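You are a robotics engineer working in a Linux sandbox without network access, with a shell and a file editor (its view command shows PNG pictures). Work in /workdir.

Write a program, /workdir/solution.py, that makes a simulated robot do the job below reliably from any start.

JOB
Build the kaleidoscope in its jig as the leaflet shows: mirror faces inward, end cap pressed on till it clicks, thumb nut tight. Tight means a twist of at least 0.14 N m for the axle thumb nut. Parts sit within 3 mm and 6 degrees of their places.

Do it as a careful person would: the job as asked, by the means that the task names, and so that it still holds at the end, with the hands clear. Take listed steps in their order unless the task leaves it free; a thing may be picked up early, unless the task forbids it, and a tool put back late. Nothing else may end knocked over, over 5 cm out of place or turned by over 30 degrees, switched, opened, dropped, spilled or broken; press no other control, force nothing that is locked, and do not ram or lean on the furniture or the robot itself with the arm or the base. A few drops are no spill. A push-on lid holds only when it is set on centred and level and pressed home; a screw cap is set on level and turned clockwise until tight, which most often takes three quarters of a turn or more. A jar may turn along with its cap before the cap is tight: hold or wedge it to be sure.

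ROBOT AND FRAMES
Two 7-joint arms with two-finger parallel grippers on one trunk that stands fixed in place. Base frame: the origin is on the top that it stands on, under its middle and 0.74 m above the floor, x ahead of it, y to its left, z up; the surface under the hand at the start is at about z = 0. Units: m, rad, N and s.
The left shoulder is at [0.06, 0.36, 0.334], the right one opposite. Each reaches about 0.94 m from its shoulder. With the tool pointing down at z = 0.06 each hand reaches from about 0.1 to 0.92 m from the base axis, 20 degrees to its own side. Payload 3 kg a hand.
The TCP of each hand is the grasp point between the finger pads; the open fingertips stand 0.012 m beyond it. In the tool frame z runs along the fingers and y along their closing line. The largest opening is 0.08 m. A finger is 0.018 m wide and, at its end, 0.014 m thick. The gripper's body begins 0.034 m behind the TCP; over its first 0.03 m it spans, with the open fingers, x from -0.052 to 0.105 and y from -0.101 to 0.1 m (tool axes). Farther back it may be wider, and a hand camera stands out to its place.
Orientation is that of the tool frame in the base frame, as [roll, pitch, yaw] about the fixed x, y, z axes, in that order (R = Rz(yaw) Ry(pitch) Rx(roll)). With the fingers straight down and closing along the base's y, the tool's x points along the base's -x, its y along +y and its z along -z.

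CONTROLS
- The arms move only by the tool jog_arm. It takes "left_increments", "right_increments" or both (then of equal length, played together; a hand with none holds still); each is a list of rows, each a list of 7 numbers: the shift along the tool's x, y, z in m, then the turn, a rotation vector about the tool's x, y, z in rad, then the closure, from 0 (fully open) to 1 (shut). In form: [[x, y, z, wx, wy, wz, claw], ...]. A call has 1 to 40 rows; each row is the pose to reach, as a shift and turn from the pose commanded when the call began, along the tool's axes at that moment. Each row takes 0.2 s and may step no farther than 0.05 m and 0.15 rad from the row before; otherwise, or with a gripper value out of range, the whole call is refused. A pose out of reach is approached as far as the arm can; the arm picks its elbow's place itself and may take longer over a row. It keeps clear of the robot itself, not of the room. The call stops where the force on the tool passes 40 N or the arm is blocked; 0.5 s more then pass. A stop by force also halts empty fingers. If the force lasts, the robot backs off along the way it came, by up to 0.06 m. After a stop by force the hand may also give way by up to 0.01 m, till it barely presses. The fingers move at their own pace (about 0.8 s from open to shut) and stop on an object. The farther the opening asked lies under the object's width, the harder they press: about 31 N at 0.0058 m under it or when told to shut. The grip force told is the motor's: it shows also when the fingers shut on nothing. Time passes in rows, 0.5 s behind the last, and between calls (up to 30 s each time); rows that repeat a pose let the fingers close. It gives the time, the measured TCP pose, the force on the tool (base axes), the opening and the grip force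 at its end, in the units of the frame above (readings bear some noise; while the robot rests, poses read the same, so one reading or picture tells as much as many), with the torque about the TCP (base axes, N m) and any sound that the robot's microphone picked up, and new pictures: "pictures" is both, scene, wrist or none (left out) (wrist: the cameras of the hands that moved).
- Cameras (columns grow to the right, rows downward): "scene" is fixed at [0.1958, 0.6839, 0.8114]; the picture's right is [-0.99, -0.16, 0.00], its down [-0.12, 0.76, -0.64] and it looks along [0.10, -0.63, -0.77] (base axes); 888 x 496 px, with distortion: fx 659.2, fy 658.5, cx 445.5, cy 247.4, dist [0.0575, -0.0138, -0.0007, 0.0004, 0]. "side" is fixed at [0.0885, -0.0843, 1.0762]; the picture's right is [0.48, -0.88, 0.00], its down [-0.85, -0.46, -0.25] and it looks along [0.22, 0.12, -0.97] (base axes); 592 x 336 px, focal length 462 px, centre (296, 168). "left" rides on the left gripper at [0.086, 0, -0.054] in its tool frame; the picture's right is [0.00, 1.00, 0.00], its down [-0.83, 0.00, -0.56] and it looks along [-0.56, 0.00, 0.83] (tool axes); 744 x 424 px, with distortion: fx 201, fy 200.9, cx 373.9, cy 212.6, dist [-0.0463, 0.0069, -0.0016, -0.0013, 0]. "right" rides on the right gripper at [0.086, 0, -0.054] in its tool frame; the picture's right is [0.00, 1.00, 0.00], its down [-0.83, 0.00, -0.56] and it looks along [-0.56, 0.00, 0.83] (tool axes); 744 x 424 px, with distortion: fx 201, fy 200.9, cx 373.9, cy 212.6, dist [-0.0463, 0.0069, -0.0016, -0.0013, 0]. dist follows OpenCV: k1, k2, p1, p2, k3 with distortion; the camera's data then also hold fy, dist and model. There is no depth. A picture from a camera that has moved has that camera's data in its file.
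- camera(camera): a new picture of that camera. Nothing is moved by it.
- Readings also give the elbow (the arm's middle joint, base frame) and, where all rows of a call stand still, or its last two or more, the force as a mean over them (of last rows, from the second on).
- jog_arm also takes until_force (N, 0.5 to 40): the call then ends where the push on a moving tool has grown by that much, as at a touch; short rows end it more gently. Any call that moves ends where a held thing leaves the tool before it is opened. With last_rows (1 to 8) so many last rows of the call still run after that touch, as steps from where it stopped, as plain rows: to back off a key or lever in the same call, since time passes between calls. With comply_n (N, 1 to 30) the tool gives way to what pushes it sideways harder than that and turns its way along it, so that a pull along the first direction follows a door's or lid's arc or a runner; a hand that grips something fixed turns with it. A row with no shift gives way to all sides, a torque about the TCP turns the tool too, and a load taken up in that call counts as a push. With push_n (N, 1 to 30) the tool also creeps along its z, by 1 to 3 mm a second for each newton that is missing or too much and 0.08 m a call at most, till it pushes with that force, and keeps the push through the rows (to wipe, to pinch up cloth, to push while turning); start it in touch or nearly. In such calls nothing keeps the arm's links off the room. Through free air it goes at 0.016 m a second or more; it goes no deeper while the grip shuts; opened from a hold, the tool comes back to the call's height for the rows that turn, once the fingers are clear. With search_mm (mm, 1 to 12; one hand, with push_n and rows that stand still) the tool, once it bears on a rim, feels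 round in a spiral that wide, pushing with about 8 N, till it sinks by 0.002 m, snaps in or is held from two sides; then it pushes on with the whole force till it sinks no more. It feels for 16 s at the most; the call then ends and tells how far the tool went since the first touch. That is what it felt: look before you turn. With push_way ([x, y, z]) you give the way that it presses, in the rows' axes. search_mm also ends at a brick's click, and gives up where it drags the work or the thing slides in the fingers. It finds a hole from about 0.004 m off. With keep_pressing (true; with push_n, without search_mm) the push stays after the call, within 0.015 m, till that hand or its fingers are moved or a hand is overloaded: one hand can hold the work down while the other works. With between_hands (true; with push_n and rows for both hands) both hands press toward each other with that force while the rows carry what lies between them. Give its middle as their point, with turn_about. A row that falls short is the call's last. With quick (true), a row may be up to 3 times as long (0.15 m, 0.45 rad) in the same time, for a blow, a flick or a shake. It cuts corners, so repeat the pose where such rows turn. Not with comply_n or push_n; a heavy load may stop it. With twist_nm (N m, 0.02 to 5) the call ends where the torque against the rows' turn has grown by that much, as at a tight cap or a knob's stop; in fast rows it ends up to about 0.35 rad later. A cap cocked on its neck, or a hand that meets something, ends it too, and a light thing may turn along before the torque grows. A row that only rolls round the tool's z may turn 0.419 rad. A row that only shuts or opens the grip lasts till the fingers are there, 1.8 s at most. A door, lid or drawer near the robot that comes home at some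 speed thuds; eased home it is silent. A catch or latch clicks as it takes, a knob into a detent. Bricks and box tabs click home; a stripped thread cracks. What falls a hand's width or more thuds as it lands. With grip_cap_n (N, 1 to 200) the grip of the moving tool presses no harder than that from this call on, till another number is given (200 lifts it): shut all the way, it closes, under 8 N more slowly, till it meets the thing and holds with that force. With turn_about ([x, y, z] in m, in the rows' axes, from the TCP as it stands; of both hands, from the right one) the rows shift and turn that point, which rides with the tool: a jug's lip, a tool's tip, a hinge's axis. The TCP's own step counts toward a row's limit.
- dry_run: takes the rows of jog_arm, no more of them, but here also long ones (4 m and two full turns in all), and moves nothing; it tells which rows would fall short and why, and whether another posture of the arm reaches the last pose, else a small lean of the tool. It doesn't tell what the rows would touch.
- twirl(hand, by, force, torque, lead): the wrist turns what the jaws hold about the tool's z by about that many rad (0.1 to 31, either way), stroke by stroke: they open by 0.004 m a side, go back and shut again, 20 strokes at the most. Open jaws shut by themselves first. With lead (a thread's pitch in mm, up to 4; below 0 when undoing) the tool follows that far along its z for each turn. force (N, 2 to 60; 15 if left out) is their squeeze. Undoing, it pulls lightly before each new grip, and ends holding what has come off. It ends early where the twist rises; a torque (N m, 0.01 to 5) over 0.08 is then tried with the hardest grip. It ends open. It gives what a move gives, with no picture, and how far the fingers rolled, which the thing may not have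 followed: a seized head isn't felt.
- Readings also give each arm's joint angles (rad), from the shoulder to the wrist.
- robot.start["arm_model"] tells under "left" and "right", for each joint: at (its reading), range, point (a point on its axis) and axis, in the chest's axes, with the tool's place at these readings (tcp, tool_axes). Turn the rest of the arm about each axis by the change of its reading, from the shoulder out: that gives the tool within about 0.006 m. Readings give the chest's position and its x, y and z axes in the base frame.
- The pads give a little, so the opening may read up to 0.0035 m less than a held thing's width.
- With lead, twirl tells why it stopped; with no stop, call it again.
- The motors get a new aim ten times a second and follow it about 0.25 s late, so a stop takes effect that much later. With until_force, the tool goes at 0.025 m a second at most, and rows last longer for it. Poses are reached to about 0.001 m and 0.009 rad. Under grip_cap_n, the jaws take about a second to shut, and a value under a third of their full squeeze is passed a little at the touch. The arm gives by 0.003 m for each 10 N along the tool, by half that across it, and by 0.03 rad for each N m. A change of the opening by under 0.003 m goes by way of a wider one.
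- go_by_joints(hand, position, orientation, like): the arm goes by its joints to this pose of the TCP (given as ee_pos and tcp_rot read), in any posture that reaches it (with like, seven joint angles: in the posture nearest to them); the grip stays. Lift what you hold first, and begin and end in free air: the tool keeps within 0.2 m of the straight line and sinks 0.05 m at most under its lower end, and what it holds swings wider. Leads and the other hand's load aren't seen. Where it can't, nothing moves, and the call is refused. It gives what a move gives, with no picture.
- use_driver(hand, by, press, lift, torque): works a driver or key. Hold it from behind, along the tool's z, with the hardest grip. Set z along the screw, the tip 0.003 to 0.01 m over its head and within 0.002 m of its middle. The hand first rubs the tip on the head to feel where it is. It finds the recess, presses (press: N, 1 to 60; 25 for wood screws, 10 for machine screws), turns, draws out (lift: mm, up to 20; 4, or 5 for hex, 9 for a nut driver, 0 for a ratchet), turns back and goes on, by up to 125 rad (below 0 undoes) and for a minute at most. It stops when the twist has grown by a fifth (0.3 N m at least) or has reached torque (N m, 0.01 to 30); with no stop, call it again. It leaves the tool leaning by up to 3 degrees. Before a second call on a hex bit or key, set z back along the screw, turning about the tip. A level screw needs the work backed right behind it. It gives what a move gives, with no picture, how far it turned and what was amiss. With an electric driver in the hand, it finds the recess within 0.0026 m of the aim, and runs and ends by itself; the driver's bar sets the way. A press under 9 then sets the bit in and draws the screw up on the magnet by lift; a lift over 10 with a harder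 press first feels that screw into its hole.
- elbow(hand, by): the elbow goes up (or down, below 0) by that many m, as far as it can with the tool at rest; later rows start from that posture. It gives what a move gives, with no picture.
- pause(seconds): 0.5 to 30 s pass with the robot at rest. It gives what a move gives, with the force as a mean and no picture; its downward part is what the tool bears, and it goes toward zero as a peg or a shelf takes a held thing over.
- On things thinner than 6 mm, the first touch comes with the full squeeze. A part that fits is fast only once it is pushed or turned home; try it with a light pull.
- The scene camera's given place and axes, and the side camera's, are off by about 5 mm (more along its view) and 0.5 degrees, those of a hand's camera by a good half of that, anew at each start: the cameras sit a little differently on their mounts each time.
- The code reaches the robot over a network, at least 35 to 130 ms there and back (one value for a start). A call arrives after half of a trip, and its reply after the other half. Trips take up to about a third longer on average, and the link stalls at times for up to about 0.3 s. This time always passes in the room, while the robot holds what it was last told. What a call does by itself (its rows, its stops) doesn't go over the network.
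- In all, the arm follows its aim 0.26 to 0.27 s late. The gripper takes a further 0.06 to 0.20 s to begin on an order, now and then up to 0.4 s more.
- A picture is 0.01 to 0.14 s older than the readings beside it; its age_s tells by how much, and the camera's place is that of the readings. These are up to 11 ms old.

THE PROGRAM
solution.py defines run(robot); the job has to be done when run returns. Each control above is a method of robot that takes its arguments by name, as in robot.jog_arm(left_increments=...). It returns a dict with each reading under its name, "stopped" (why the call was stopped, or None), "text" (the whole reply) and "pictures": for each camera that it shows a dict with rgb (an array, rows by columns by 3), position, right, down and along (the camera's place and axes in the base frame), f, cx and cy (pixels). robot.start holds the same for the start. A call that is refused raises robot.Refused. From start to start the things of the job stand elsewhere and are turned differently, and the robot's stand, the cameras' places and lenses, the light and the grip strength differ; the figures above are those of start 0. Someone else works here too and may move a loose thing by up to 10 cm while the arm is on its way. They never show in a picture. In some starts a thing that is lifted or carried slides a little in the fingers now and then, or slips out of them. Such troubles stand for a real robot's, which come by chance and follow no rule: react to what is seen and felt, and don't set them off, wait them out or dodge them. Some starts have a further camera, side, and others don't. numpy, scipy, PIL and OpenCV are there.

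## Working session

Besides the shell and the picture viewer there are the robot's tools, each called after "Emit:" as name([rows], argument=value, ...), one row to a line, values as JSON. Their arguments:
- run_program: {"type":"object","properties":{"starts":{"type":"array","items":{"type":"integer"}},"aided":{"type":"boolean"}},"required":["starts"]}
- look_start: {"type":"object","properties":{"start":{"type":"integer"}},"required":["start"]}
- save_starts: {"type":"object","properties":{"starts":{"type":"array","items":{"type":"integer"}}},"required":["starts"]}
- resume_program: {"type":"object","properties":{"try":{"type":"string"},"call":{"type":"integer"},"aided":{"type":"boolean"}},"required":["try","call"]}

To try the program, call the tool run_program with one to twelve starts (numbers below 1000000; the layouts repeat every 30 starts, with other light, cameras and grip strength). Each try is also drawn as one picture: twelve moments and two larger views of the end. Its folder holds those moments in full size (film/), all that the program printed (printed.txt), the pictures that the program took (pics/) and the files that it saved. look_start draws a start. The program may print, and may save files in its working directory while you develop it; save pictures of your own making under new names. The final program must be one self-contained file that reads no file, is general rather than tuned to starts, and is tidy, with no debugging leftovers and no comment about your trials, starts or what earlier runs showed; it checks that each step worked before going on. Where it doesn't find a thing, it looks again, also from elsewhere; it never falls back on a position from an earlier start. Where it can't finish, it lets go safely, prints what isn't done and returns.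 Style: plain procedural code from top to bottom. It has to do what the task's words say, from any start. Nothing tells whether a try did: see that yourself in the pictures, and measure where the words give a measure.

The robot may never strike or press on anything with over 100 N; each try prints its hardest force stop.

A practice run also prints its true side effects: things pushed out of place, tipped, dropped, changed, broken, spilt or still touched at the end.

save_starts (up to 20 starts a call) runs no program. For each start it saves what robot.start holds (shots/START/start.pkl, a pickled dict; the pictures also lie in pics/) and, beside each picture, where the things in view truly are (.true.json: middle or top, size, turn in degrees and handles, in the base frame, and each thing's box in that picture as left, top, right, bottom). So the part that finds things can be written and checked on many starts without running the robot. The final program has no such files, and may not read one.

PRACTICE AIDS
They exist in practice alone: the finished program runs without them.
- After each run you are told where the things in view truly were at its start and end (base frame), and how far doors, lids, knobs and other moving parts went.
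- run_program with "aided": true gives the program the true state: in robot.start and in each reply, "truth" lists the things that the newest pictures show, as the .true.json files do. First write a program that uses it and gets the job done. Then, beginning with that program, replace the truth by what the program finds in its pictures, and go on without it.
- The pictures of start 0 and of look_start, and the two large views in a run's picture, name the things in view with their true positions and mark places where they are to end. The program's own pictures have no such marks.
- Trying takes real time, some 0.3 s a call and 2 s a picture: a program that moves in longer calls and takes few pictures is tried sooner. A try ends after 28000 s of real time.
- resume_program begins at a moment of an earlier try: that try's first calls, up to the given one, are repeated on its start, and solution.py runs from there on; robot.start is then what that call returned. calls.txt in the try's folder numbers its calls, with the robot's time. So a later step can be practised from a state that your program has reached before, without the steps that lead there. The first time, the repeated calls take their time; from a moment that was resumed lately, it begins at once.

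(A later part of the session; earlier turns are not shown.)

```bash
cd /workdir; cat src/c_plan.py src/d_move.py
```

```text
# ---------------------------------------------------------------- the arm and what it must keep clear of

# Balls (x, y, z, radius) round the two arm bases, with the margin that the robot keeps from them, and round the post between them.
STAND = np.array([(0.064, y, z, r) for y in (-0.354, 0.354) for z, r in ((0.02, 0.081), (0.08, 0.094), (0.13, 0.092), (0.26, 0.075), (0.33, 0.075))]
                 + [(0.06, y, 0.02, 0.08) for y in (-0.31, 0.31)] + [(0.02, 0, 0.04, 0.08), (0.01, 0, 0.12, 0.06)]
                 + [(0.02 - 0.2 * z, 0, z, 0.03) for z in np.arange(0.2, 1.0, 0.04)])
# The side wall, the back wall and the leaflet as planes (normal, offset) in the board's frame.
ROOM = np.array([(0, 1, 0, -0.59), (-1, 0, 0, -0.41), (-0.866, 0, 0.5, -0.156)])
BOARD_RIM = np.c_[SHAPES['board'][0].rim, np.full(len(SHAPES['board'][0].rim), BOARD_TOP - 0.003)]
CORNERS = np.array(list(product((0, 1), repeat=3)))
# How much of the usual distance from its end stops each joint needs; the elbow's angle does not drift.
NEED = np.array([1, 1, 1, 0.4, 1, 1, 1])
HOME = np.array([0.4, -0.15, 0.15, 2.2, 0.0, 1.15, -0.8])
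OTHER = {'left': 'right', 'right': 'left'}
PARKED = np.array([0.55, -0.4, 0, 1.1, 0, 1.1, -0.8])


def read_arm(start, hand):
    """An arm's model. The two are mirror images, which sense tells apart. mount and balance correct its camera."""
    model, chest = start['arm_model'][hand], np.array(start['chest position'])
    low, high = np.array(model['range']).T
    return SimpleNamespace(hand=hand, at=np.array(model['at']), low=low, high=high, sense=np.sign(model['axis'][0][2]),
                           point=np.array(model['point']) + chest, axis=unit(np.array(model['axis'])),
                           tool=pose(np.array(model['tcp']) + chest, spin(rotvec(np.array(model['tool_axes']).T))),
                           mount=np.eye(4), balance=np.ones(3), calibrated=False, refused=[])


def chain(q):
    """The tool's pose, the joints' places and the joints' axes for each posture in q."""
    turn, shift = np.tile(np.eye(3), (len(q), 1, 1)), np.zeros((len(q), 3))
    points, axes = np.empty((2, len(q), 7, 3))
    for i, (point, axis) in enumerate(zip(S.arm.point, S.arm.axis)):
        points[:, i], axes[:, i] = turn @ point + shift, turn @ axis
        turn = turn @ spin(np.outer(q[:, i] - S.arm.at[i], axis))
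        shift = points[:, i] - turn @ point
    frames = np.tile(np.eye(4), (len(q), 1, 1))
    frames[:, :3, :3], frames[:, :3, 3] = turn, shift
    return frames @ S.arm.tool, points, axes


def follow(q, goals, rounds, margin=0.0):
    """Brings postures to their tool poses by the least joint motion, as the arm does. Also gives the misses."""
    for left in range(rounds, -1, -1):
        tool, points, axes = chain(q)
        miss = np.c_[goals[..., :3, 3] - tool[:, :3, 3], 0.3 * rotvec(goals[..., :3, :3] @ tool[:, :3, :3].transpose(0, 2, 1))]
        if left:
            jacobian = np.concatenate([np.cross(axes, tool[:, None, :3, 3] - points), 0.3 * axes], 2)
            step = (jacobian @ np.linalg.solve(jacobian.transpose(0, 2, 1) @ jacobian + 1e-4 * np.eye(6), miss[..., None]))[..., 0]
            q = np.clip(q + step / np.maximum(1, np.abs(step).max(1, keepdims=True) / 0.4), S.arm.low + margin, S.arm.high - margin)
    return q, np.linalg.norm(miss, axis=1)


def between(first, last, share):
    """Poses on the straight way from first to last."""
    result = shifted(first, share * (last[..., :3, 3] - first[..., :3, 3]))
    result[..., :3, :3] = first[..., :3, :3] @ spin(share * rotvec(np.swapaxes(first[..., :3, :3], -1, -2) @ last[..., :3, :3]))
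    return result


def floor_at(points, border):
    inside = (np.abs(apply(inverse(S.board.frame), points)[..., :2]) < BOARD_HALF + border).all(-1)
    return np.where(inside, BOARD_TOP, 0.0)


def room_gap(points):
    return (apply(inverse(S.board.frame), points) @ ROOM[:, :3].T - ROOM[:, 3]).min(-1)


def obstacles(skip=()):
    """All that stands about, as balls (x, y, z, radius)."""
    points = [apply(item.frame, skin_of(item)) for name, item in S.things.items() if name not in skip]
    points.append(apply(S.board.frame, BOARD_RIM))
    return np.concatenate([S.body] + [np.c_[p, np.zeros(len(p))] for p in points])


def depth_of(points, skip=None):
    """How deep the points reach into the board or into the things, at the most."""
    depths = [(part.planes[:, 3] - apply(inverse(item.frame), points) @ part.planes[:, :3].T).min(1)
              for name, item in S.things.items() if name != skip for part in item.solids]
    return np.max(depths + [floor_at(points, 0) - points[:, 2]])


def block_gap(frames, block, balls):
    """How far a box, given in each of the frames, stays from the balls."""
    local = (balls[..., :3] - frames[:, None, :3, 3]) @ frames[:, :3, :3]
    beyond = np.abs(local - block.mean(0)) - (block[1] - block[0]) / 2
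    return (np.linalg.norm(np.maximum(beyond, 0), axis=-1) + np.minimum(beyond.max(-1), 0) - balls[..., 3]).min(-1)


def hand_gap(tools, opening, skip=(), load=True):
    """How far the gripper, and with load what it holds, stays from the room and the things at each tool pose."""
    balls, places = obstacles(skip), tools[:, :3, 3]
    outside = np.maximum(places.min(0, initial=9) - balls[:, :3], balls[:, :3] - places.max(0, initial=-9)).max(1) - balls[:, 3]
    balls = balls[(outside < 0.19) | (balls[:, 3] > 0)]
    blocks = [(tools, block) for block in hand_blocks(opening)]
    if load and S.held:
        skin = skin_of(S.held)
        blocks.append((tools @ S.grip, np.array([skin.min(0), skin.max(0)])))
    gap = np.full(len(tools), np.inf)
    for index, (frames, block) in enumerate(blocks):
        corners = block[CORNERS, np.arange(3)] @ frames[:, :3, :3].transpose(0, 2, 1) + frames[:, None, :3, 3]
        height = corners[..., 2] - floor_at(corners, 0.002) + (0.003 if index < 2 else 0)
        gap = np.minimum.reduce([gap, height.min(1), room_gap(corners).min(1), block_gap(frames, block, balls)])
    return gap


def arm_balls(q):
    """The tool's pose in each posture, and balls round the links: two at the shoulder, two on the upper arm, and on to the hand."""
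    tools, p, a = chain(q)
    a[:, [2, 4, 5, 6]] *= S.arm.sense
    shoulder, elbow, wrist, knuckle = p[:, 1], p[:, 3], p[:, 4], p[:, 6] - 0.107 * a[:, 6]
    links = [(shoulder + 0.072 * a[:, 1], 0.057), (shoulder - 0.072 * a[:, 1], 0.057),
             (shoulder + 0.14 * a[:, 2], 0.06), (shoulder + 0.22 * a[:, 2], 0.06),
             (elbow + 0.056 * a[:, 3], 0.06), (elbow - 0.056 * a[:, 3], 0.06),
             (wrist - 0.3 * a[:, 4], 0.06), (wrist - 0.21 * a[:, 4], 0.06),
             (wrist - 0.12 * a[:, 4] + 0.07 * a[:, 5], 0.04), (wrist + 0.075 * a[:, 5], 0.057), (wrist, 0.057),
             (knuckle - 0.035 * a[:, 6], 0.05), (knuckle + 0.02 * a[:, 6], 0.05), (knuckle + 0.08 * a[:, 6], 0.048)]
    return tools, np.stack([np.c_[centre, np.full(len(q), radius)] for centre, radius in links], 1)


def ball_gap(some, others):
    """How far balls stay from other balls, for each posture."""
    some, others = some[..., :, None, :], others[..., None, :, :]
    return (np.linalg.norm(some[..., :3] - others[..., :3], axis=-1) - some[..., 3] - others[..., 3]).min((-1, -2))


def arm_gap(q):
    """How far the arm's links stay from the room, the things and the robot itself in each posture."""
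    tools, links = arm_balls(q)
    balls = obstacles()
    balls = np.r_[S.body, balls[(balls[:, 3] == 0) & (balls[:, 2] > 0.1)][::2]]
    off_base = S.body[np.abs(S.body[:, 1] - S.arm.point[0, 1]) > 0.1]
    gaps = [(np.minimum(room_gap(links[:, 2:, :3]), links[:, 2:, 2] - 0.04) - links[:, 2:, 3]).min(1),
            ball_gap(links[:, 2:8], off_base), ball_gap(links[:, 8:], balls), ball_gap(links[:, 7:], links[:, :2]) - 0.024]
    return np.min(gaps + [block_gap(tools, block, links[:, :4]) - 0.005 for block in hand_blocks(0.08)[4:]], axis=0)


def switch_arm(hand):
    """Plans for that arm from now on, with the other one parked."""
    S.arm = S.arms[OTHER[hand]]
    tools, links = arm_balls(PARKED[None])
    S.body = np.r_[STAND, links[0] + (0, 0, 0, 0.012), [(*apply(tools[0], (0.015, 0, -0.06)), 0.13)]]
    S.arm = S.arms[hand]


def joint_room(q):
    return (np.minimum(q - S.arm.low, S.arm.high - q) / NEED).min(-1)


def trace(q, goals):
    """Where straight moves take the postures q, with the least gap and the least joint travel left on the way."""
    first = chain(q)[0]
    goals = np.broadcast_to(goals, first.shape)
    length = np.linalg.norm(goals[:, :3, 3] - first[:, :3, 3], axis=1) + 0.2 * np.linalg.norm(rotvec((inverse(first) @ goals)[:, :3, :3]), axis=1)
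    gap, room = np.full((2, len(q)), np.inf)
    for share in np.linspace(0, 1, int(length.max() / 0.025) + 2)[1:]:
        q, miss = follow(q, between(first, goals, share), 2)
        gap = np.minimum(gap, np.where(miss < 0.003, arm_gap(q), np.inf))
        room = np.minimum(room, np.where(miss < 0.003, joint_room(q), -1))
    return q, gap, room


def postures(workplaces, entries):
    """Distinct postures at the entries from which the arm can go straight to their workplaces: cost, index and posture."""
    seeds, owners, random = [], [], np.random.default_rng(len(S.arm.refused))
    for index, goal in enumerate(workplaces):
        bearing = S.arm.sense * np.arctan2(*(goal[:2, 3] - S.arm.point[0, :2])[::-1])
        roll = bearing - S.arm.sense * np.radians(yaw_of(goal)) + np.pi
        seeds.append(S.q)
        for swivel, flip in product((-1.1, -0.5, 0.1, 0.6, 1.2), (-2.4, -1.2, 0.0, 1.2, 2.4)):
            seeds.append([bearing - swivel, 0.1, swivel, 2.2, flip, 0.9, (roll + flip + 3.9) % (2 * np.pi) - 3.9])
        seeds += list(random.uniform(S.arm.low, S.arm.high, (300 // len(workplaces) ** 2, 7)) * (0.5, 1, 0.8, 1, 0.7, 1, 1))
        owners += [index] * (len(seeds) - len(owners))
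    owners = np.array(owners)
    q, _ = follow(np.array(seeds), workplaces[owners], 14, margin=0.35 * NEED)
    q, miss = follow(q, workplaces[owners], 14, margin=0.12 * NEED)
    q, owners = q[miss < 0.001], owners[miss < 0.001]
    if not len(q):
        return []
    gap_there = arm_gap(q)
    q, gap, room = trace(q, entries[owners])
    gap = np.minimum(gap, gap_there)
    cost = (40 * np.maximum(0.035 - gap, 0) + 3 * np.maximum(0.3 - room, 0)
            + 0.15 * np.abs(q - S.q).max(1) + 0.2 * np.abs(q - HOME)[:, [2, 4]].sum(1) + np.maximum(np.abs(q[:, 0]) - 1.6, 0))
    result = []
    for i in np.argsort(cost):
        if gap[i] > 0.009 and room[i] > 0.07 and all(np.abs(q[i] - other).max() > 0.25 for other in S.arm.refused + [r[2] for r in result]):
            result.append((cost[i], owners[i], q[i]))
    return result


def joint_way(first, last):
    return first + np.linspace(0, 1, int(np.abs(last - first).max() / 0.05) + 2)[:, None] * (last - first)


def way_is_clear(first, last, opening):
    """Whether the arm may go by its joints between two postures."""
    way = joint_way(first, last)
    if any(np.abs(way[1:] - refused).max(1).min() < 0.08 for refused in S.arm.refused) or arm_gap(way).min() < 0.005:
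        return False
    gaps = hand_gap(chain(way)[0], opening)
    return gaps.min() > min(0.02, gaps[0] - 0.002, gaps[-1] - 0.002)


def raised(q, opening):
    """The postures that are passed in lifting the tool straight up, and those of them from which it may swing away."""
    passed, tool = [q], chain(q[None])[0]
    free = [hand_gap(tool, opening)[0]]
    for lift in (0.05, 0.1, 0.16, 0.24):
        higher, gap, room = trace(passed[-1][None], shifted(tool, lift * UP))
        gaps = hand_gap(np.concatenate([shifted(tool, z * UP) for z in np.arange(0, lift + 0.01, 0.01)]), opening)
        if gap[0] < 0.003 or room[0] < 0.04 or gaps.min() < min(0.003, gaps[0] - 0.001):
            break
        passed.append(higher[0])
        free.append(gaps[-1])
    return passed, [i for i, gap in enumerate(free) if gap >= min(0.012, max(free))]


def winding_way(first, last, opening, patience):
    """The postures between two others on a way that is found by growing a tree of clear moves from each at random, or None."""
    random, trees = np.random.default_rng(0), [[[first]], [[last]]]
    for turn in range(patience):
        own, other = trees[turn % 2], trees[1 - turn % 2]
        target = np.clip(random.normal((own[0][0] + HOME) / 2, 0.9), S.arm.low + 0.15, S.arm.high - 0.15)
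        path = min(own, key=lambda path: np.linalg.norm(path[-1] - target))
        q = path[-1] + random.uniform(0.2, 0.9) * unit(target - path[-1])
        before, after = hand_gap(chain(np.array([path[-1], q]))[0], opening)
        if after > min(before + 0.003, 0.03) and joint_room(q) > 0.1 and way_is_clear(path[-1], q, opening):
            own.append(path + [q])
            for meeting in sorted(other, key=lambda path: np.linalg.norm(path[-1] - q))[:2]:
                if way_is_clear(q, meeting[-1], opening):
                    return (own[-1] + meeting[::-1])[::-1 if turn % 2 else 1][1:-1]
    return None


def route(goal, patience):
    """The postures to pass on the lowest clear route to a posture, or None. With patience it may be a winding one."""
    opening = max(S.width, 0.01)
    (starts, free_starts), (ends, free_ends) = raised(S.q, opening), raised(goal, opening)
    pairs = sorted(product(free_starts, free_ends), key=sum)
    for i, j in pairs:
        if way_is_clear(starts[i], ends[j], opening):
            return starts[1:i + 1] + ends[j::-1]
    for (i, j), via in product(pairs[::-1][:6], (HOME, HOME + (0.3, -0.2, 0, -0.3, 0, 0.4, 0))):
        via = np.r_[via[:6], (starts[i][6] + ends[j][6]) / 2]
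        if way_is_clear(starts[i], via, opening) and way_is_clear(via, ends[j], opening):
            return starts[1:i + 1] + [via] + ends[j::-1]
    i, j = pairs[-1]
    middle = winding_way(starts[i], ends[j], opening, patience)
    return middle and starts[1:i + 1] + middle + ends[j::-1]


def options_for(workplaces, entries, costs, limit):
    """Ways to serve one of the workplaces at a cost under the limit, the best first: cost, index and the posture at the entry."""
    order = [index for index in np.argsort(costs, kind='stable') if costs[index] < limit]
    options = []
    for first in range(0, len(order), 10):
        chunk = np.array(order[first:first + 10])
        if options and options[0][0] < costs[chunk[0]] + 0.4:
            break
        options += [(cost + costs[chunk[i]], chunk[i], q) for cost, i, q in postures(workplaces[chunk], entries[chunk])]
        options.sort(key=lambda option: option[0])
    return [option for option in options if option[0] < limit]


# ---------------------------------------------------------------- moving

class Setback(Exception):
    """A step did not work out; it may be tried again."""


class NoWay(Setback):
    """The arm at work cannot do what was planned."""


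def reading(name):
    return S.reply[f'{S.arm.hand}_{name}']


def note(reply, goal=None):
    """Takes the readings from a reply; goal is the pose that was asked for."""
    S.reply = reply
    S.tool = pose(reading('ee_pos'), Rotation.from_euler('xyz', reading('tcp_rot')).as_matrix())
    S.aim = S.tool if goal is None or reply['stopped'] else goal
    S.q, S.width = np.array(reading('joint angles')), reading('grip_width')
    if S.held:
        S.held.frame = S.tool @ S.grip
        if S.width < 0.006:
            S.held = S.held_name = None
            raise Setback('the part has slipped out of the fingers')
    return reply


def play(rows, goal, **options):
    return note(S.robot.jog_arm(**{f'{S.arm.hand}_increments': [[*row, S.closure] for row in rows]}, **options), goal)


def by_joints(goal, like):
    reply = note(S.robot.go_by_joints(hand=S.arm.hand, position=goal[:3, 3].tolist(), like=like.tolist(),
                                      orientation=Rotation.from_matrix(goal[:3, :3]).as_euler('xyz').tolist()), goal)
    if reply['stopped']:
        raise Setback('the arm was stopped on its way: ' + reply['stopped'])


def jog(goal, step=0.03, force=8):
    """A straight move of the tool that ends early at a touch of that force. Tells whether it touched."""
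    if trace(S.q[None], goal)[1][0] < min(0, arm_gap(S.q[None])[0] - 0.004):
        raise NoWay('the arm has no room for a straight move')
    move = inverse(S.aim) @ goal
    move = np.r_[move[:3, 3], rotvec(move[:3, :3])]
    count = int(min(38, max(np.linalg.norm(move[:3]) / step, np.linalg.norm(move[3:]) / 0.12) + 1))
    stopped = play([(move * min(k / count, 1)).tolist() for k in range(1, count + 2)], goal, until_force=force)['stopped']
    if stopped and 'as much as was asked' not in stopped:
        raise Setback('the hand was stopped: ' + stopped)
    if not stopped and np.linalg.norm((goal - S.tool)[:3, 3]) > 0.008:
        S.arm.refused.append(follow(S.q[None], goal, 6)[0][0])
        S.aim = S.tool
        raise NoWay('the arm fell short in a straight move')
    return bool(stopped)


def settle(goal):
    """A short move through free air that ends more exactly than rows do."""
    try:
        by_joints(goal, follow(S.q[None], goal, 6)[0][0])
    except S.robot.Refused:
        jog(goal)


def stand(rows, **options):
    """Rows that ask for no motion, for the fingers or for pressing."""
    play([[0] * 6] * rows, None if options else S.aim, **options)


def set_opening(opening):
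    S.closure = float(1 - min(opening, 0.08) / 0.08)
    stand(5)


def travel(postures_to_pass):
    """Takes the arm through postures, in shorter strides where long ones are refused. Tells whether it arrived.

    Rows may come nearer to the robot itself than a move by the joints, so they are the last resort.
    """
    for last in postures_to_pass:
        first, done, stride = S.q, 0.0, 1.2
        length = np.abs(last - first).max() + 1e-6
        while done < 0.999:
            share = done + (1 - done) / np.ceil((1 - done) * length / stride)
            q = first + share * (last - first)
            goal = chain(q[None])[0][0]
            try:
                by_joints(goal, q)
            except S.robot.Refused:
                if (share - done) * length > 0.2:
                    stride = (share - done) * length / 2.9
                    continue
                S.arm.refused.append(q)
                if np.abs(last - q).max() > 0.45 and np.abs(first - q).max() > 0.45 or jog(goal, step=0.01):
                    return False
                S.arm.refused.pop()
            done = share
    return True


def go_to_best(workplaces, entries, costs, limit=np.inf):
    """Goes to the entry of the best workplace that the arm can serve at a cost under the limit. Returns its index."""
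    costs = np.array(costs, float)
    for patience in (0, 0, 200, 200):
        for cost, index, q in options_for(workplaces, entries, costs, limit)[:5]:
            way = route(q, patience)
            if not way:
                costs[index] += 1
            elif travel(way):
                return index
            else:
                break
    raise NoWay('the arm cannot get there')


def rise(least=0.04):
    """Lifts the hand straight up until it, and what it holds, is well clear of everything."""
    lifts = np.arange(least, 0.15, 0.01)
    gaps = hand_gap(np.array([shifted(S.aim, lift * UP) for lift in lifts]), max(S.width, 0.01))
    if jog(shifted(S.aim, lifts[np.argmax(gaps > 0.005)] * UP), step=0.01, force=12):
        raise Setback('the hand caught on something as it rose')


def park():
    for _ in range(3):
        way = route(PARKED, 200)
        if way and travel(way):
            return
        rise()
    raise Setback('the arm cannot be parked')


def use_hand(hand):
    """Changes over to that hand, if the other one is at work."""
    if hand != S.arm.hand:
        park()
        switch_arm(hand)
        note(S.reply)
        S.closure = float(np.clip(1 - S.width / 0.08, 0, 1))
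```

```bash
cd /workdir; cat src/i_job.py; cat src/a_head.py
```

```text
# ---------------------------------------------------------------- the steps of the job

def carry_to_seat(name, lift):
    """Takes the held thing to a place so far above its seat. Returns the seat's frame."""
    seats = S.things['barrel'].frame @ seats_of(name)
    works = seats @ inverse(S.grip)
    return seats[go_to_best(works, shifted(works, lift * UP), seat_costs(name, inverse(S.grip)[None])[:, 0])]


def line_up(seat, lift, tip=(0, 0, 0)):
    """Looks at the held thing and sets it so far over the seat; tip is the point of it that must be the most exact."""
    if not look_at_load():
        raise Setback('the held part is not seen where it should be')
    if not grip_suits(S.held_name):
        raise Setback('the part has turned in the fingers')
    wanted = shifted(seat, lift * UP)
    goal = wanted @ inverse(S.grip)
    if np.linalg.norm(rotvec(goal[:3, :3].T @ S.tool[:3, :3])) > 0.05 or np.linalg.norm((goal - S.tool)[:2, 3]) > 0.003:
        settle(shifted(goal, max((S.held.frame - wanted)[2, 3], 0) * UP))
    if jog(goal, step=0.005, force=3):
        if S.held_name in PARTS:
            # It has met the work too soon, so it hangs lower in the fingers than it seemed to.
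            S.grip = inverse(S.tool) @ shifted(S.held.frame, max((wanted - S.held.frame)[2, 3] - 0.005, -0.01) * UP)
        raise Setback('the part touched something on the way to its seat')
    for share in (0, 0.7, 0.7):
        miss = (apply(wanted, tip) - apply(S.held.frame, tip)) * (1, 1, 0)
        if np.linalg.norm(miss) < 0.0004:
            break
        goal = shifted(goal, share * miss)
        settle(goal)


def square_up(seat):
    """Turns the held cap or wheel back if it has twisted in the fingers on its way down to the seat."""
    for _ in range(3):
        view, item = shoot(), S.held
        if fit([view], [item], [(1, 1, 0, 0, 0, 4 * (item.kind == 'cap'))])[0] < 0.5:
            item.frame = S.tool @ S.grip
            return
        if 'wheel' in item.kind:
            turn_to_marker(item, [view], nearly=True)
        S.grip = inverse(S.tool) @ item.frame
        twist, place = yaw_of(seat @ inverse(item.frame)), item.frame[:3, 3]
        S.dbg = LOG('TWIST', twist)
        if abs(twist) < 1.6:
            return
        jog(pose(place + 0.0007 * UP, rot('z', twist)) @ pose(-place) @ S.aim, force=4)


def seen_in_seat(name):
    """Whether a picture shows a part that was just let go in its seat."""
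    item, frame = S.things[name], S.things[name].frame
    share, count = fit([shoot()], [item], [(0.5, 0.5, 1.5, 0, 0, 0)])
    off, item.frame = np.linalg.norm((item.frame - frame)[:3, 3]), frame
    return share > 0.4 and count > 8 and off < 0.003


def leave_seated(name, seat, opening):
    """Lets a thing go in its seat and checks that it has stayed there; a mirror cannot leave its groove."""
    let_go(seat, opening)
    S.seated.append(name)
    rise(0.045)
    if name in PARTS and not seen_in_seat(name):
        S.seated.remove(name)
        item = S.things['unseen'] = S.things.pop(name)
        found = locate(name, LOOKOUTS[:4])
        del S.things['unseen']
        if found:
            raise Setback(f'the {name} has not stayed in its seat')
        S.things[name] = item
        S.seated.append(name)


def slide_down_groove(seat):
    """Takes the held mirror down its groove. A miss is felt and tells which way to shift."""
    outward = 0.0
    for sideways in (0, 0, 0, 0.0012, -0.0012, 0):
        line_up(seat @ pose((outward, sideways, 0)), 0.111, MIRROR_FOOT)
        lower(0.226, force=2.5, step=0.002)
        bottom = apply(S.held.frame, MIRROR_FOOT)[2]
        if bottom < 0.115:
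            break
        outward = np.clip(outward + (-0.0009 if bottom > 0.1205 else 0.0009), -0.0018, 0.0018)
        jog(shifted(S.aim, (0.134 - bottom) * UP), step=0.005)
    else:
        raise Setback('the mirror does not find its groove')
    lower(seat[2, 3] - 0.003, force=5, step=0.004)
    # Where the hand itself has come down on the work, the mirror slides the rest of the way.
    if S.held.frame[2, 3] > seat[2, 3] + (0.09 if hand_gap(S.tool[None], S.width, load=False)[0] < 0.004 else 0.01):
        raise Setback('the mirror sticks in its groove')
    jog(shifted(S.aim, 0.0015 * UP))


def insert_mirror(name):
    """Puts a mirror into the barrel, its dark back against the wall."""
    fetch(name)
    mirror, seat = S.held, carry_to_seat(name, 0.125)
    try:
        slide_down_groove(seat)
    except Setback:
        if S.held or apply(mirror.frame, MIRROR_FOOT)[2] > 0.112:
            raise
        # It has slipped from the fingers in its groove, which takes it home all the same.
        S.held, S.held_name = mirror, name
    leave_seated(name, seat, 0.042)


def press_cap(name):
    """Sets the cap over the mirrors' ends and presses it down till it clicks."""
    fetch(name)
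    seat = carry_to_seat(name, 0.09)
    line_up(seat, 0.04)
    line_up(seat, 0.02)
    lower(seat[2, 3] - 0.002, force=3, step=0.002)
    if S.held.frame[2, 3] > seat[2, 3] + 0.009:
        feel_down(3)
    square_up(seat)
    for force in (14, 20, 26):
        lower(seat[2, 3] - 0.008, force=force, step=0.002)
        if S.reply.get('heard') or S.held.frame[2, 3] > seat[2, 3] + 0.009:
            break
    if S.held.frame[2, 3] > seat[2, 3] + 0.002:
        raise Setback('the cap does not go home')
    leave_seated(name, seat, 0.036)


def slide_on_axle(name):
    """Takes a part down the axle till it rests on what is below it. Returns its seat."""
    fetch(name)
    seat = carry_to_seat(name, AXLE_TIP + 0.025 - SEAT_HEIGHTS[name])
    for _ in range(4):
        line_up(seat, AXLE_TIP + 0.007 - seat[2, 3])
        lower(seat[2, 3] - 0.004, force=2.5)
        early = S.held.frame[2, 3] - AXLE_TIP
        if early > 0.001:
            # It has met the axle's tip too soon, so it hangs lower in the fingers than it seemed to.
            S.grip = inverse(S.tool) @ shifted(S.held.frame, -early * UP)
        elif S.held.frame[2, 3] > seat[2, 3] + 0.003:
            feel_down(2 if name == 'nut' else 4)
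            lower(seat[2, 3] - 0.004, force=2.5)
        if S.held.frame[2, 3] < min(seat[2, 3] + 0.008, AXLE_TIP - 0.003) and np.linalg.norm((S.held.frame - seat)[:2, 3]) < 0.0035:
            return seat
        jog(shifted(S.aim, (AXLE_TIP + 0.012 - S.held.frame[2, 3]) * UP), step=0.005)
    raise Setback(f'the {name} does not go down the axle')


def stack(name):
    seat = slide_on_axle(name)
    if 'wheel' in name:
        square_up(seat)
    leave_seated(name, seat, PARTS[name].width + 0.012)


def clear_round_barrel(_):
    """Moves parts out into the open that no hand could take once the wheels stand out over them."""
    wheels = {f'{name} to come': thing(name, S.things['barrel'].frame @ seats_of(name)[0]) for name in ('red wheel', 'green wheel')}
    for name in ('spacer', 'green wheel', 'nut'):
        if S.held:
            put_down()
        if name not in S.things and not locate(name):
            raise Setback(f'the {name} is not to be found')
        things = S.things
        if np.linalg.norm((things[name].frame[:3, 3] - apply(things['barrel'].frame, AXLE))[:2]) < 0.14:
            S.things = {**things, **wheels}
            cost = best_hand(name, grips_for)[1]
            S.things = things
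            if cost > 3:
                pick(name)
                put_down()


def twist_held():
    """Grips the nut hard and turns it on by small steps. Returns the highest twist that it bore, in N m.

    The pads slide over the corners of its rim, so one that resists is turned until they must have come onto its flats.
    """
    set_opening(0)
    twists = [0.0]
    while len(twists) < (24 if max(twists) > 0.07 else 4) and max(twists) < 0.22:
        jog(S.aim @ pose(turn=rot('z', 1.5)), force=15)
        twist = reading('moment')[2]
        stand(2)
        twists.append((twist + reading('moment')[2]) / 2)
    set_opening(0.038)
    return max(twists)


def centre_on_nut():
    yaw = np.degrees(np.arctan2(-S.tool[0, 1], S.tool[1, 1]))
    goal = pose(apply(S.things['barrel'].frame, AXLE + (NUT_HOME + 0.016) * UP), rot('z', yaw) @ DOWN)
    if np.linalg.norm((goal - S.tool)[:3, 3]) > 0.004 and jog(goal, step=0.004, force=5):
        raise Setback('the fingers touched something beside the nut')
    settle(goal)


def screw_nut(name):
    """Sets the nut on the axle and spins it down till it is tight."""
    if name not in S.seated:
        let_go(slide_on_axle(name), 0.038)
        S.seated.append(name)
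    else:
        set_opening(0.038)
        works = np.array([S.things[name].frame @ grip(0, yaw, 0) for yaw in range(0, 360, 30)])
        go_to_best(works, shifted(works, 0.05 * UP), np.zeros(len(works)))
    # Fingers that slide round a seated nut make the wheels creep, so the last turns are short and firm.
    for turn, squeeze in [(16, 15), (12, 25)] + [(5, 25)] * 12:
        centre_on_nut()
        reply = note(S.robot.twirl(hand=S.arm.hand, by=turn, force=squeeze, torque=0.2, lead=0.8))
        S.closure = float(1 - S.width / 0.08)
        if S.width < 0.028:
            S.seated.remove(name)
            del S.things[name]
            raise Setback('the nut is not on the axle')
        centre_on_nut()
        twist = twist_held()
        if twist > (0.15 if reply['stopped'] else 0.19):
            break
    else:
        raise Setback('the nut does not come tight')
    S.things[name].frame = S.things['barrel'].frame @ pose(AXLE + NUT_HOME * UP)
    rise(0.045)
    print(f'The nut is tight at {twist:.2f} N m' + ('.' if seen_in_seat(name) else ', but it is not seen all the way down.'))


STEPS = [('survey', survey), *[(name, insert_mirror) for name in MIRRORS], ('cap', press_cap), ('room for the wheels', clear_round_barrel),
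         ('red wheel', stack), ('spacer', stack), ('green wheel', stack), ('nut', screw_nut)]
STEP_TIME = 600


def get_clear():
    """Lifts the hand out from among the things."""
    stand(3)
    if S.closure == 1 and not S.held:
        set_opening(0.04)
    if hand_gap(S.tool[None], S.width)[0] < 0.012:
        rise(0.02)


def succeeds(name, action, *arguments):
    """Does something that may go wrong. Tells whether it worked."""
    try:
        action(*arguments)
        return True
    except (Setback, S.robot.Refused) as setback:
        print(f'{name}: {setback}')
        S.failures[name, S.arm.hand] += 1.5 if isinstance(setback, NoWay) else 0.2
        return False


def attempt(name, step):
    """Tries a step until it has worked or has taken too long; now and then the part is set down and taken anew. Tells whether it has worked."""
    deadline = S.reply['t'] + STEP_TIME
    for tries in range(1, 21):
        if succeeds(name, step, name) or (name in S.seated and name != 'nut'):
            return True
        succeeds(name, get_clear) or succeeds(name, get_clear)
        if S.reply['t'] > deadline:
            break
        if S.held and tries % 2 == 0 and not succeeds(name, put_down):
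            succeeds(name, get_clear)
    return False


def begin(robot):
    vars(S).clear()
    vars(S).update(robot=robot, arms={hand: read_arm(robot.start, hand) for hand in OTHER}, board=thing('board', pose((0.38, -0.15, 0))),
                   things={}, seated=[], failures=Counter(), held=None, held_name=None, closure=0.0)
    switch_arm('left')
    note(robot.start)


def run(robot):
    begin(robot)
    left = [name for name, _ in STEPS]
    for name, step in STEPS:
        if not attempt(name, step):
            break
        left.remove(name)
    for _ in range(3):
        if S.held and not succeeds('setting down', put_down):
            succeeds('setting down', get_clear)
    succeeds('parking', get_clear)
    succeeds('parking', park)
    print('Not done: ' + ', '.join(left) if left else 'The kaleidoscope is built.')
"""Builds the kaleidoscope in its jig, one hand at a time, guided by that hand's camera and by touch."""
from collections import Counter
from itertools import product
from types import SimpleNamespace

import cv2
import numpy as np
from scipy.ndimage import gaussian_filter1d, maximum_filter1d
from scipy.spatial.transform import Rotation

MM = 0.001
UP = np.array([0.0, 0.0, 1.0])
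DOWN = np.diag([-1.0, 1.0, -1.0])

# What the program has learnt so far in this run.
S = SimpleNamespace()


# ---------------------------------------------------------------- poses (4 x 4 matrices)

def rot(axis, degrees):
    return Rotation.from_euler(axis, degrees, degrees=True).as_matrix()


def pose(place=(0, 0, 0), turn=np.eye(3)):
    result = np.eye(4)
    result[:3, :3], result[:3, 3] = turn, place
    return result


def shifted(poses, by):
    result = np.array(poses)
    result[..., :3, 3] += by
    return result


def apply(frame, points):
    return np.asarray(points) @ frame[:3, :3].T + frame[:3, 3]


def inverse(frames):
    return np.linalg.inv(frames)


def rotvec(turn):
    return Rotation.from_matrix(turn).as_rotvec()


def spin(vector):
    return Rotation.from_rotvec(vector).as_matrix()


def yaw_of(frame):
    return np.degrees(np.arctan2(frame[1, 0], frame[0, 0]))


def heading_of(frame):
    """The direction that a frame's z axis leans in."""
    return np.degrees(np.arctan2(frame[1, 2], frame[0, 2]))


def tilt_of(frame):
    return np.degrees(np.arccos(np.clip(frame[..., 2, 2], -1, 1)))


def unit(vector):
    return vector / (np.linalg.norm(vector, axis=-1, keepdims=True) + 1e-12)
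```

```bash
cd /workdir; cat src/f_find.py src/g_look.py
```

```text
# ---------------------------------------------------------------- finding things

CELL = 0.0025


def from_above(view, xs, ys, lift):
    """A grid of points a little over the table or the board, and the colour that the view shows at each."""
    points = np.stack(np.broadcast_arrays(xs[:, None], ys, 0.0), -1)
    points[..., 2] = floor_at(points, 0) + lift
    pixels = project(view, points.reshape(-1, 3)).reshape(len(xs), len(ys), 2)
    return points, sample(view.image, pixels) * S.arm.balance


def find_board(view):
    """Lays the board's outline over the wood that a view shows. Tells whether it fits."""
    xs, ys = np.arange(0.05, 0.65, 0.005), np.arange(-0.7, 0.7, 0.005)
    points, colours = from_above(view, xs, ys, 0)
    red, green, blue = np.moveaxis(colours, -1, 0) + 1
    wooden = (red > 0.97 * green) & (red < 1.4 * green) & (red > 1.15 * blue)
    votes = in_sight(view, points.reshape(-1, 3)).reshape(wooden.shape) * np.where(wooden, 1.0, -1.0)
    size = (2 * BOARD_HALF / 0.005).astype(int)
    inner, outer = [cv2.boxFilter(votes, -1, (int(size[1] + more), int(size[0] + more)), normalize=False, borderType=cv2.BORDER_CONSTANT)
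                    for more in (0, 16)]
    row, column = np.unravel_index(np.argmax(2 * inner - outer), votes.shape)
    S.board.frame = pose((xs[row], ys[column], 0))
    fit([view], [S.board], [(10, 10, 0, 0, 0, 1)])
    mount = S.arm.mount
    share, count = fit([view], [S.board], [(2, 2, 0, 0, 0, 0.3)], (2, 2, 2, 0.2, 0.2, 0.2))
    S.arm.mount = mount
    return share > 0.6 and count > 150


def colours_at(view, points, own=None):
    """The balanced colours at those of the points that are in sight."""
    return (sample(view.image, project(view, points)[None])[0] * S.arm.balance)[in_sight(view, points, own)]


def balance_colours(views):
    points = apply(S.board.frame, [(x, y, BOARD_TOP + 0.001) for x in np.arange(-0.14, 0.15, 0.02) for y in np.arange(-0.34, 0.35, 0.02)])
    wood = np.median(np.concatenate([colours_at(view, points) for view in views]), axis=0)
    S.arm.balance = S.arm.balance * WOOD / wood * wood.mean()


def round_scores(part, colours):
    """How well a part's colour and size fit at each cell of a map, and how far it stands out there."""
    vivid = np.ptp(colours, axis=-1) * (-0.5 if part.tint is DARK else 0.7)
    tint = ((colours @ part.tint + vivid) / (colours.mean(-1) + 25)).astype(np.float32)
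    inside, nearby = [cv2.GaussianBlur(tint, (0, 0), share * part.radius / CELL) for share in (0.45, 0.3)]
    steps = np.round(ring(1.5 * part.radius + 0.005, 12) / CELL).astype(int)
    contrast = inside - np.sort([np.roll(nearby, step, (0, 1)) for step in steps], axis=0)[-4]
    return contrast + inside, contrast, np.zeros(contrast.shape)


def strip_scores(colours):
    """The same for a lying mirror, which is bluer than the wood on both its sides, with its best heading at each cell."""
    tint = np.clip(colours @ GREY / (colours.mean(-1) + 25), 0, 0.3).astype(np.float32)
    cells = np.stack(np.mgrid[-32:33, -32:33], -1) * CELL
    headings, contrasts = np.arange(0, 180, 10), []
    for heading in headings:
        along, across = np.moveaxis(cells @ rot('z', heading)[:2, :2], -1, 0)
        zones = [(np.abs(along) < 0.061) & (np.abs(across - middle) < half) for middle, half in ((0, 0.015), (0.025, 0.006), (-0.025, 0.006))]
        zones.append((np.abs(np.abs(along) - 0.071) < 0.006) & (np.abs(across) < 0.015))
        inside, left, right, ends = [cv2.filter2D(tint, -1, zone / zone.sum()) for zone in zones]
        contrasts.append(inside - 0.7 * np.maximum(left, right) - 0.3 * ends)
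    return np.max(contrasts, 0), np.max(contrasts, 0), headings[np.argmax(contrasts, 0)]


def blobs(name, view):
    """Places in a view that have about a thing's colour and size, each as a score and a pose."""
    middle = S.board.frame[:3, 3]
    points, colours = from_above(view, middle[0] + np.arange(-0.32, 0.42, CELL), middle[1] + np.arange(-0.6, 0.6, CELL), 0.007)
    score, contrast, heading = round_scores(PARTS[name], colours) if name in PARTS else strip_scores(colours)
    peaks = (contrast > 0.08) & (contrast >= cv2.dilate(contrast, np.ones((7, 7))))
    points, score, heading = points[peaks], score[peaks], heading[peaks]
    eye = eye_of(view)
    ways = unit(points - eye)
    nearest = eye + np.maximum(ways @ (S.body[:, :3] - eye).T, 0)[..., None] * ways[:, None]
    off_robot = (np.linalg.norm(nearest - S.body[:, :3], axis=-1) > 0.75 * S.body[:, 3]).all(1)
    keep = off_robot & (room_gap(points) > 0) & (ways[:, 2] < -0.4) & in_sight(view, points)
    return [(score[i], pose(points[i], rot('z', heading[i]))) for i in np.flatnonzero(keep)]


def likely_places(name, views):
    """The best few blobs that lie apart from one another and from the other things."""
    places = []
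    for _, place in sorted([blob for view in views for blob in blobs(name, view)], key=lambda blob: -blob[0]):
        apart = all(np.linalg.norm((place - other)[:3, 3]) > min(radius_of(name), 0.04) for other in places)
        if len(places) < 8 and apart and not implausible(thing(name if name in PARTS else 'mirror', place)):
            places.append(place)
    return places


def resting_poses(name, place, tilt):
    """The ways that a part may lie round a place with that tilt."""
    beyond = (np.abs((inverse(S.board.frame) @ place)[:2, 3]) - BOARD_HALF).max()
    overhang = tilt == PROPPED and beyond > -PARTS[name].radius
    floors = [floor for floor, possible in ((BOARD_TOP, beyond < 0.008), (0, beyond > PARTS[name].radius - 0.012 or overhang)) if possible]
    upright = tilt % 180 == 0
    headings = [0] if upright else range(0, 180 if name == 'spacer' else 360, 60 if tilt == PROPPED else 45)
    twists = (0, 40, 80) if name == 'cap' and (upright or tilt == PROPPED) else [0]
    doubt = (1, 1, 0.7, 2, 2, 3 * (name == 'cap')) if tilt == PROPPED else (1, 1, 0, 0, 0, 3 * (name == 'cap' or not upright))
    turns = [rot('z', heading) @ rot('y', tilt) @ rot('z', twist) for heading, twist in product(headings, twists)]
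    return [thing(name, laid(thing(name, pose(turn=turn)), (*place[:2, 3], floor)), doubt) for turn, floor in product(turns, floors)]


def fallen_mirrors(place, propped):
    """The ways that a mirror may lie along a place's x axis, flat or propped up."""
    ground = np.r_[place[:2, 3], floor_at(place[:3, 3], 0)]
    props = [(0, 0.024), (0, 0.008), (10, 0), (-10, 0), (20, 0), (-20, 0)] if propped else [(0, 0)]
    return [thing('fallen mirror', laid(thing('mirror', pose(turn=place[:3, :3] @ rot('y', slope - 90))), ground + height * UP),
                  (1.3, 1.3, 1.2 * propped, 1.2 * propped, 1.2 * propped, 1)) for slope, height in props]


def shows_back(mirror, views):
    """Whether the side of a mirror that the views show is its dark green back."""
    colours = [colours_at(view, apply(mirror.frame, MIRROR_FACE * (np.sign(apply(inverse(mirror.frame), eye_of(view))[0]), 1, 1)), mirror)
               for view in views]
    red, green, blue = np.concatenate(colours).T
    return np.sum((green > 1.07 * red) & (green > 0.95 * blue)) > 0.6 * len(red)


def match(item, views, size):
    """Fits a lying thing that may be so many mm off. Gives how well it fits, from 0 to 1; the usual way of lying counts for more."""
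    share, count = fit(views, [item], [size * item.doubt])
    unusual = item.doubt[2] > 0 if item.kind == 'fallen mirror' else tilt_of(item.frame) > 2
    return share * count / (count + 2) - 0.05 * unusual


def implausible(item):
    """Whether a thing would lie right in another one, or be propped up on nothing."""
    skin, propped = apply(item.frame, skin_of(item)), item.doubt[2] > 0
    if item.kind == 'fallen mirror':
        return depth_of(skin) > 0.004 or (propped and (skin[:, 2] - floor_at(skin, 0)).max() < 0.006)
    if propped and depth_of(skin - 0.004 * UP) < max(depth_of(skin), 0) + 0.0002:
        return True
    return item.kind in PARTS and any(np.linalg.norm(middle_of(item) - middle_of(other)) < 0.8 * max(radius_of(name), radius_of(item.kind))
                                      for name, other in S.things.items() if name in PARTS)


def best_pose(name, places, views, size):
    """How well a thing fits at the best of the places, and the thing as it lies there. The likeliest place comes first."""
    tilts, ranks = PARTS[name].tilts if name in PARTS else (0, PROPPED), range(len(places))
    best = (0, None)
    for rank, tilt in [*product(ranks[:1], tilts), *product(ranks[1:], tilts[:1]), *product(ranks[1:3], tilts[1:])]:
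        if best[0] < (0.8 if rank and tilt else 0.88):
            items = resting_poses(name, places[rank], tilt) if name in PARTS else fallen_mirrors(places[rank], tilt > 0)
            handicap = 0.04 * (rank > 0)
            best = max([best] + [(match(item, views, size) - handicap - 0.25 * implausible(item), item) for item in items], key=lambda found: found[0])
    return best


def turn_to_marker(wheel, views, nearly=False):
    """Turns a wheel's frame so that its one yellow or blue pane lies at 120 degrees; if it nearly does, by the spokes alone."""
    spots = np.concatenate([np.c_[ring(radius, 120), np.full(120, 0.004)] for radius in (0.02, 0.025, 0.03)])
    turns = np.exp(1j * np.arctan2(spots[:, 1], spots[:, 0]))
    marker = spokes = 0
    for view in views:
        points = apply(wheel.frame, spots)
        red, green, blue = (sample(view.image, project(view, points)[None])[0] * S.arm.balance).T + 5
        weight = in_sight(view, points, wheel) / np.linalg.norm(eye_of(view) - wheel.frame[:3, 3]) ** 2
        odd = (green - blue > 0.65 * (red - blue)) & (blue < 0.6 * red) if wheel.kind == 'red wheel' else blue > 1.35 * np.maximum(red, green)
        pale = np.minimum.reduce([red, green, blue]) / np.maximum.reduce([red, green, blue])
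        marker, spokes = marker + (weight * odd) @ turns, spokes - (weight * (pale - pale.mean())) @ turns ** 6
    angle = np.radians(120) if nearly else np.angle(marker)
    angle += np.angle(spokes * np.exp(-6j * angle)) / 6
    wheel.frame = wheel.frame @ pose(turn=rot('z', np.degrees(angle) - 120))


def orient(item, views):
    """Settles what an outline does not tell: how a wheel is turned, and which side of a fallen mirror is up."""
    if 'wheel' in item.kind and tilt_of(item.frame) < 90:
        turn_to_marker(item, views)
    elif item.kind == 'fallen mirror' and shows_back(item, views) != (item.frame[2, 0] > 0):
        item.frame = item.frame @ pose(turn=rot('z', 180))


def in_holder(name):
    place = np.multiply(HOLDERS[MIRRORS.index(name)], MM)
    return thing('mirror', S.board.frame @ pose((*place, 0.1382)), (1, 1, 0.1, 0.3, 0.5, 0.7))


def on_barrel(name):
    """The ways that a part may have come down in its seat or on the way there."""
    seat = S.things['barrel'].frame @ seats_of(name)[0]
    lifts = np.arange(0, (0.139 if name == 'cap' else AXLE_TIP + 0.002) - seat[2, 3], 0.005)
    return [thing(name, shifted(seat, lift * UP), (0.3, 0.3, 1, 0.7, 0.7, name == 'cap')) for lift in lifts]


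def find(name, views):
    """Looks for a loose thing all over the views, and for the next part to be fitted on the barrel too. Tells whether it was found."""
    S.things.pop(name, None)
    if name in MIRRORS and any(match(in_holder(name), [view], 1) > 0.75 and shows_back(in_holder(name), [view]) for view in views):
        S.things[name] = in_holder(name)
        return True
    quality = 0
    if name in PARTS and len(S.seated) == len(MIRRORS) + list(SEAT_HEIGHTS).index(name):
        quality, item = max([(match(item, views, 2), item) for item in on_barrel(name)], key=lambda found: found[0])
    if quality < 0.76:
        quality, item = best_pose(name, likely_places(name, views), views, 4)
    S.dbg2 = quality, 0
    if quality < 0.68:
        return False
    S.things[name] = item
    orient(item, views)
    return True


# ---------------------------------------------------------------- looking round

# Places for the right camera in the board's frame, each with the hand's yaws to choose from and its lean. The left one mirrors them.
LOOKOUTS = (((0, -0.22, 0.34), (60, 90, 30, 0), 34), ((0.003, 0.003, 0.31), (90, 60, 120), 34),
            ((0.06, -0.16, 0.36), (180, 160, 140), 20), ((0.02, 0.15, 0.37), (200, 180, 160), 30), ((0.086, 0, 0.32), (180, 160), 0),
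            ((-0.12, -0.1, 0.3), (30, 0, 60), 34), ((0.1, -0.3, 0.3), (0, 30, 60), 34), ((-0.08, 0.2, 0.33), (60, 30, 90), 34),
            ((0.13, 0.1, 0.33), (120, 90, 60), 34), ((-0.08, -0.32, 0.28), (0, -30, 30), 45))


def look_from(eye, yaws, lean):
    """A list with the view from a place, empty if the arm cannot get there."""
    turns = [rot('z', S.arm.sense * yaw) @ rot('y', lean) @ DOWN for yaw in yaws]
    tools = np.array([pose(eye - turn @ CAMERA, turn) for turn in turns])
    try:
        go_to_best(tools, tools, np.where(hand_gap(tools, S.width) > 0.012, 0.3 * np.arange(len(tools)), np.inf), 2.0)
    except NoWay:
        return []
    return [shoot()]


def look_from_lookout(eye, yaws, lean):
    return look_from(apply(S.board.frame, np.multiply(eye, (1, S.arm.sense, 1))), yaws, lean)


def stands_in_holder(name):
    return name in MIRRORS and tilt_of(S.things[name].frame) < 30


def lay_out_board():
    """Puts the jig, the barrel and the mirrors where the board holds them."""
    S.things.update({name: in_holder(name) for name in MIRRORS}, jig=thing('jig', S.board.frame), barrel=thing('barrel', S.board.frame))


def tour(slack):
    """Sets the camera's colours and mount right by the board and the barrel, which may be off by slack. Returns the views."""
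    views = [view for lookout in LOOKOUTS[:5] for view in look_from_lookout(*lookout)]
    if len(views) < 3:
        raise Setback('the camera cannot be brought round the board')
    balance_colours(views)
    if slack:
        fit(views, [S.board], [(8, 8, 0, 0, 0, 0.5)])
    fit(views, [S.board], [np.multiply(slack, (1.5, 1.5, 0, 0, 0, 0.2))], (2.5, 2.5, 4, 0.3, 0.3, 0.3))
    if slack:
        lay_out_board()
    fixtures = [S.board, S.things['jig'], S.things['barrel']]
    if fit(views, fixtures, [np.multiply(slack, (1, 1, 0, 0, 0, 0.2))] * 3, (1, 1, 1, 0.1, 0.1, 0.1))[0] < 0.7:
        raise Setback('the board and the barrel do not look as they should')
    S.arm.calibrated = True
    return views


def survey(_):
    """Finds the board and the parts with the right hand's camera."""
    use_hand('right')
    for eye in ((0.35, -0.05, 0.47), (0.33, -0.17, 0.52), (0.33, 0.08, 0.52)):
        views = look_from(np.array(eye), (0, 30), 34)
        if views and find_board(views[0]):
            break
    else:
        raise Setback('the board is not to be seen')
    lay_out_board()
    views += tour(1)
    for name in PARTS:
        find(name, views)


def take_over(hand):
    """Goes on with that hand, whose camera is first set right if it has not been used yet."""
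    use_hand(hand)
    if not S.arm.calibrated:
        review(tour(0))


def locate(name, lookouts=LOOKOUTS):
    """Looks for a loose part from one place after another. Tells whether it was found."""
    views = []
    for lookout in lookouts:
        views = views[-2:] + look_from_lookout(*lookout)
        review(views, name)
        if name in S.things and (name in PARTS or len(views) > 1):
            break
    return name in S.things


def study(name):
    """Finds a lying thing anew from several places close round it."""
    eyes = middle_of(S.things[name]) + np.c_[ring(0.08, 4, 45), np.full(4, 0.2)]
    find(name, [view for eye in eyes for view in look_from(eye, range(0, 360, 45), 34)])


def review(views, wanted=None):
    """Checks the loose parts against fresh views, and looks in them for those that are not where they were.

    Only the wanted part is given up for lost where it is neither seen in its place nor found elsewhere.
    """
    for name in [wanted] * (wanted in MIRRORS) + list(PARTS):
        if name in S.seated or name == S.held_name:
            continue
        item = S.things.get(name)
        if item:
            frame = item.frame
            share, count = fit(views, [item], [1.5 * item.doubt])
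            item.frame = frame
            if share > 0.55 or count < 12:
                continue
        if not find(name, views) and item and name != wanted:
            S.things[name] = item


def shoot_aside(place):
    """A list with a view of a place from one side, after which the hand comes back. It is empty if there is no room for that."""
    here = S.aim
    for turn in (40, -40, 20, -20):
        way = np.array([pose(place, rot('z', share * turn)) @ pose(-place) @ here for share in (0.3, 0.6, 1)])
        q, gap, room = trace(S.q[None], way[-1])
        if hand_gap(way, S.width).min() > 0.008 and gap[0] > 0.012 and room[0] > 0.07:
            try:
                by_joints(way[-1], q[0])
            except S.robot.Refused:
                continue
            view = shoot()
            settle(here)
            return [view]
    return []


def look_closely(name, first):
    """Makes sure of a lying thing's place from just above it. At first it is seen from two sides, which tells how it lies."""
    views, item = [shoot()], S.things[name]
    before = middle_of(item)
    quality = match(item, views, 2)
    if stands_in_holder(name):
        if quality < 0.5 or not shows_back(item, views):
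            del S.things[name]
            raise Setback('no dark mirror back is to be seen in the holder')
        return
    if first:
        views += shoot_aside(before)
        quality = match(item, views, 1)
        del S.things[name]
        other_quality, other = best_pose(name, [pose(middle_of(item), rot('z', heading_of(item.frame)))], views, 2)
        S.things[name] = other if other_quality > max(quality + 0.04, 0.6) else item
        orient(S.things[name], views)
    if first or quality < 0.55:
        review(views, name)
    if S.things.get(name) is item and quality < 0.55:
        del S.things[name]
    if S.things.get(name) is not item or np.linalg.norm(middle_of(item) - before) > 0.006:
        raise Setback(f'the {name} does not lie as it did')


def look_at_load():
    """Measures how the held thing sits in the fingers: about as before, or else sunk or swung. Tells whether it was seen."""
    view, item = shoot(), S.held
    before, tool_axes, found = item.frame, np.abs(S.grip[:3, :3]), []
    if S.held_name in MIRRORS:
        near, far = np.array([(0.7, 0.7, 0.6, 0.4, 1.5, 0.7), (1, 0.7, 1.5, 0.4, 3.5, 0.7)])
    else:
        cornered = S.held_name == 'cap'
        near = np.r_[1, 1, cornered * np.r_[0.4, (0.4, 1.5, 0.7) @ tool_axes]]
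        far = np.r_[(1.8, 0.6, 1.8) @ tool_axes, (1.2, 3, 2.4) @ tool_axes * (1, 1, cornered)]
    for sunk, spread, handicap in ((0, near, 0), (0, far, 0.04), (0.0035, far, 0.04), (0.007, far, 0.05), (0, 2.3 * far, 0.05)):
        item.frame = shifted(before, -sunk * UP)
        found.append((fit([view], [item], [spread])[0] - handicap, item.frame))
        if max(share for share, _ in found) > 0.95:
            break
    share, item.frame = max(found, key=lambda found: found[0])
    if share < 0.5:
        item.frame = before
        return False
    if 'wheel' in item.kind:
        turn_to_marker(item, [view], nearly=True)
    S.grip = inverse(S.tool) @ item.frame
    return True
```

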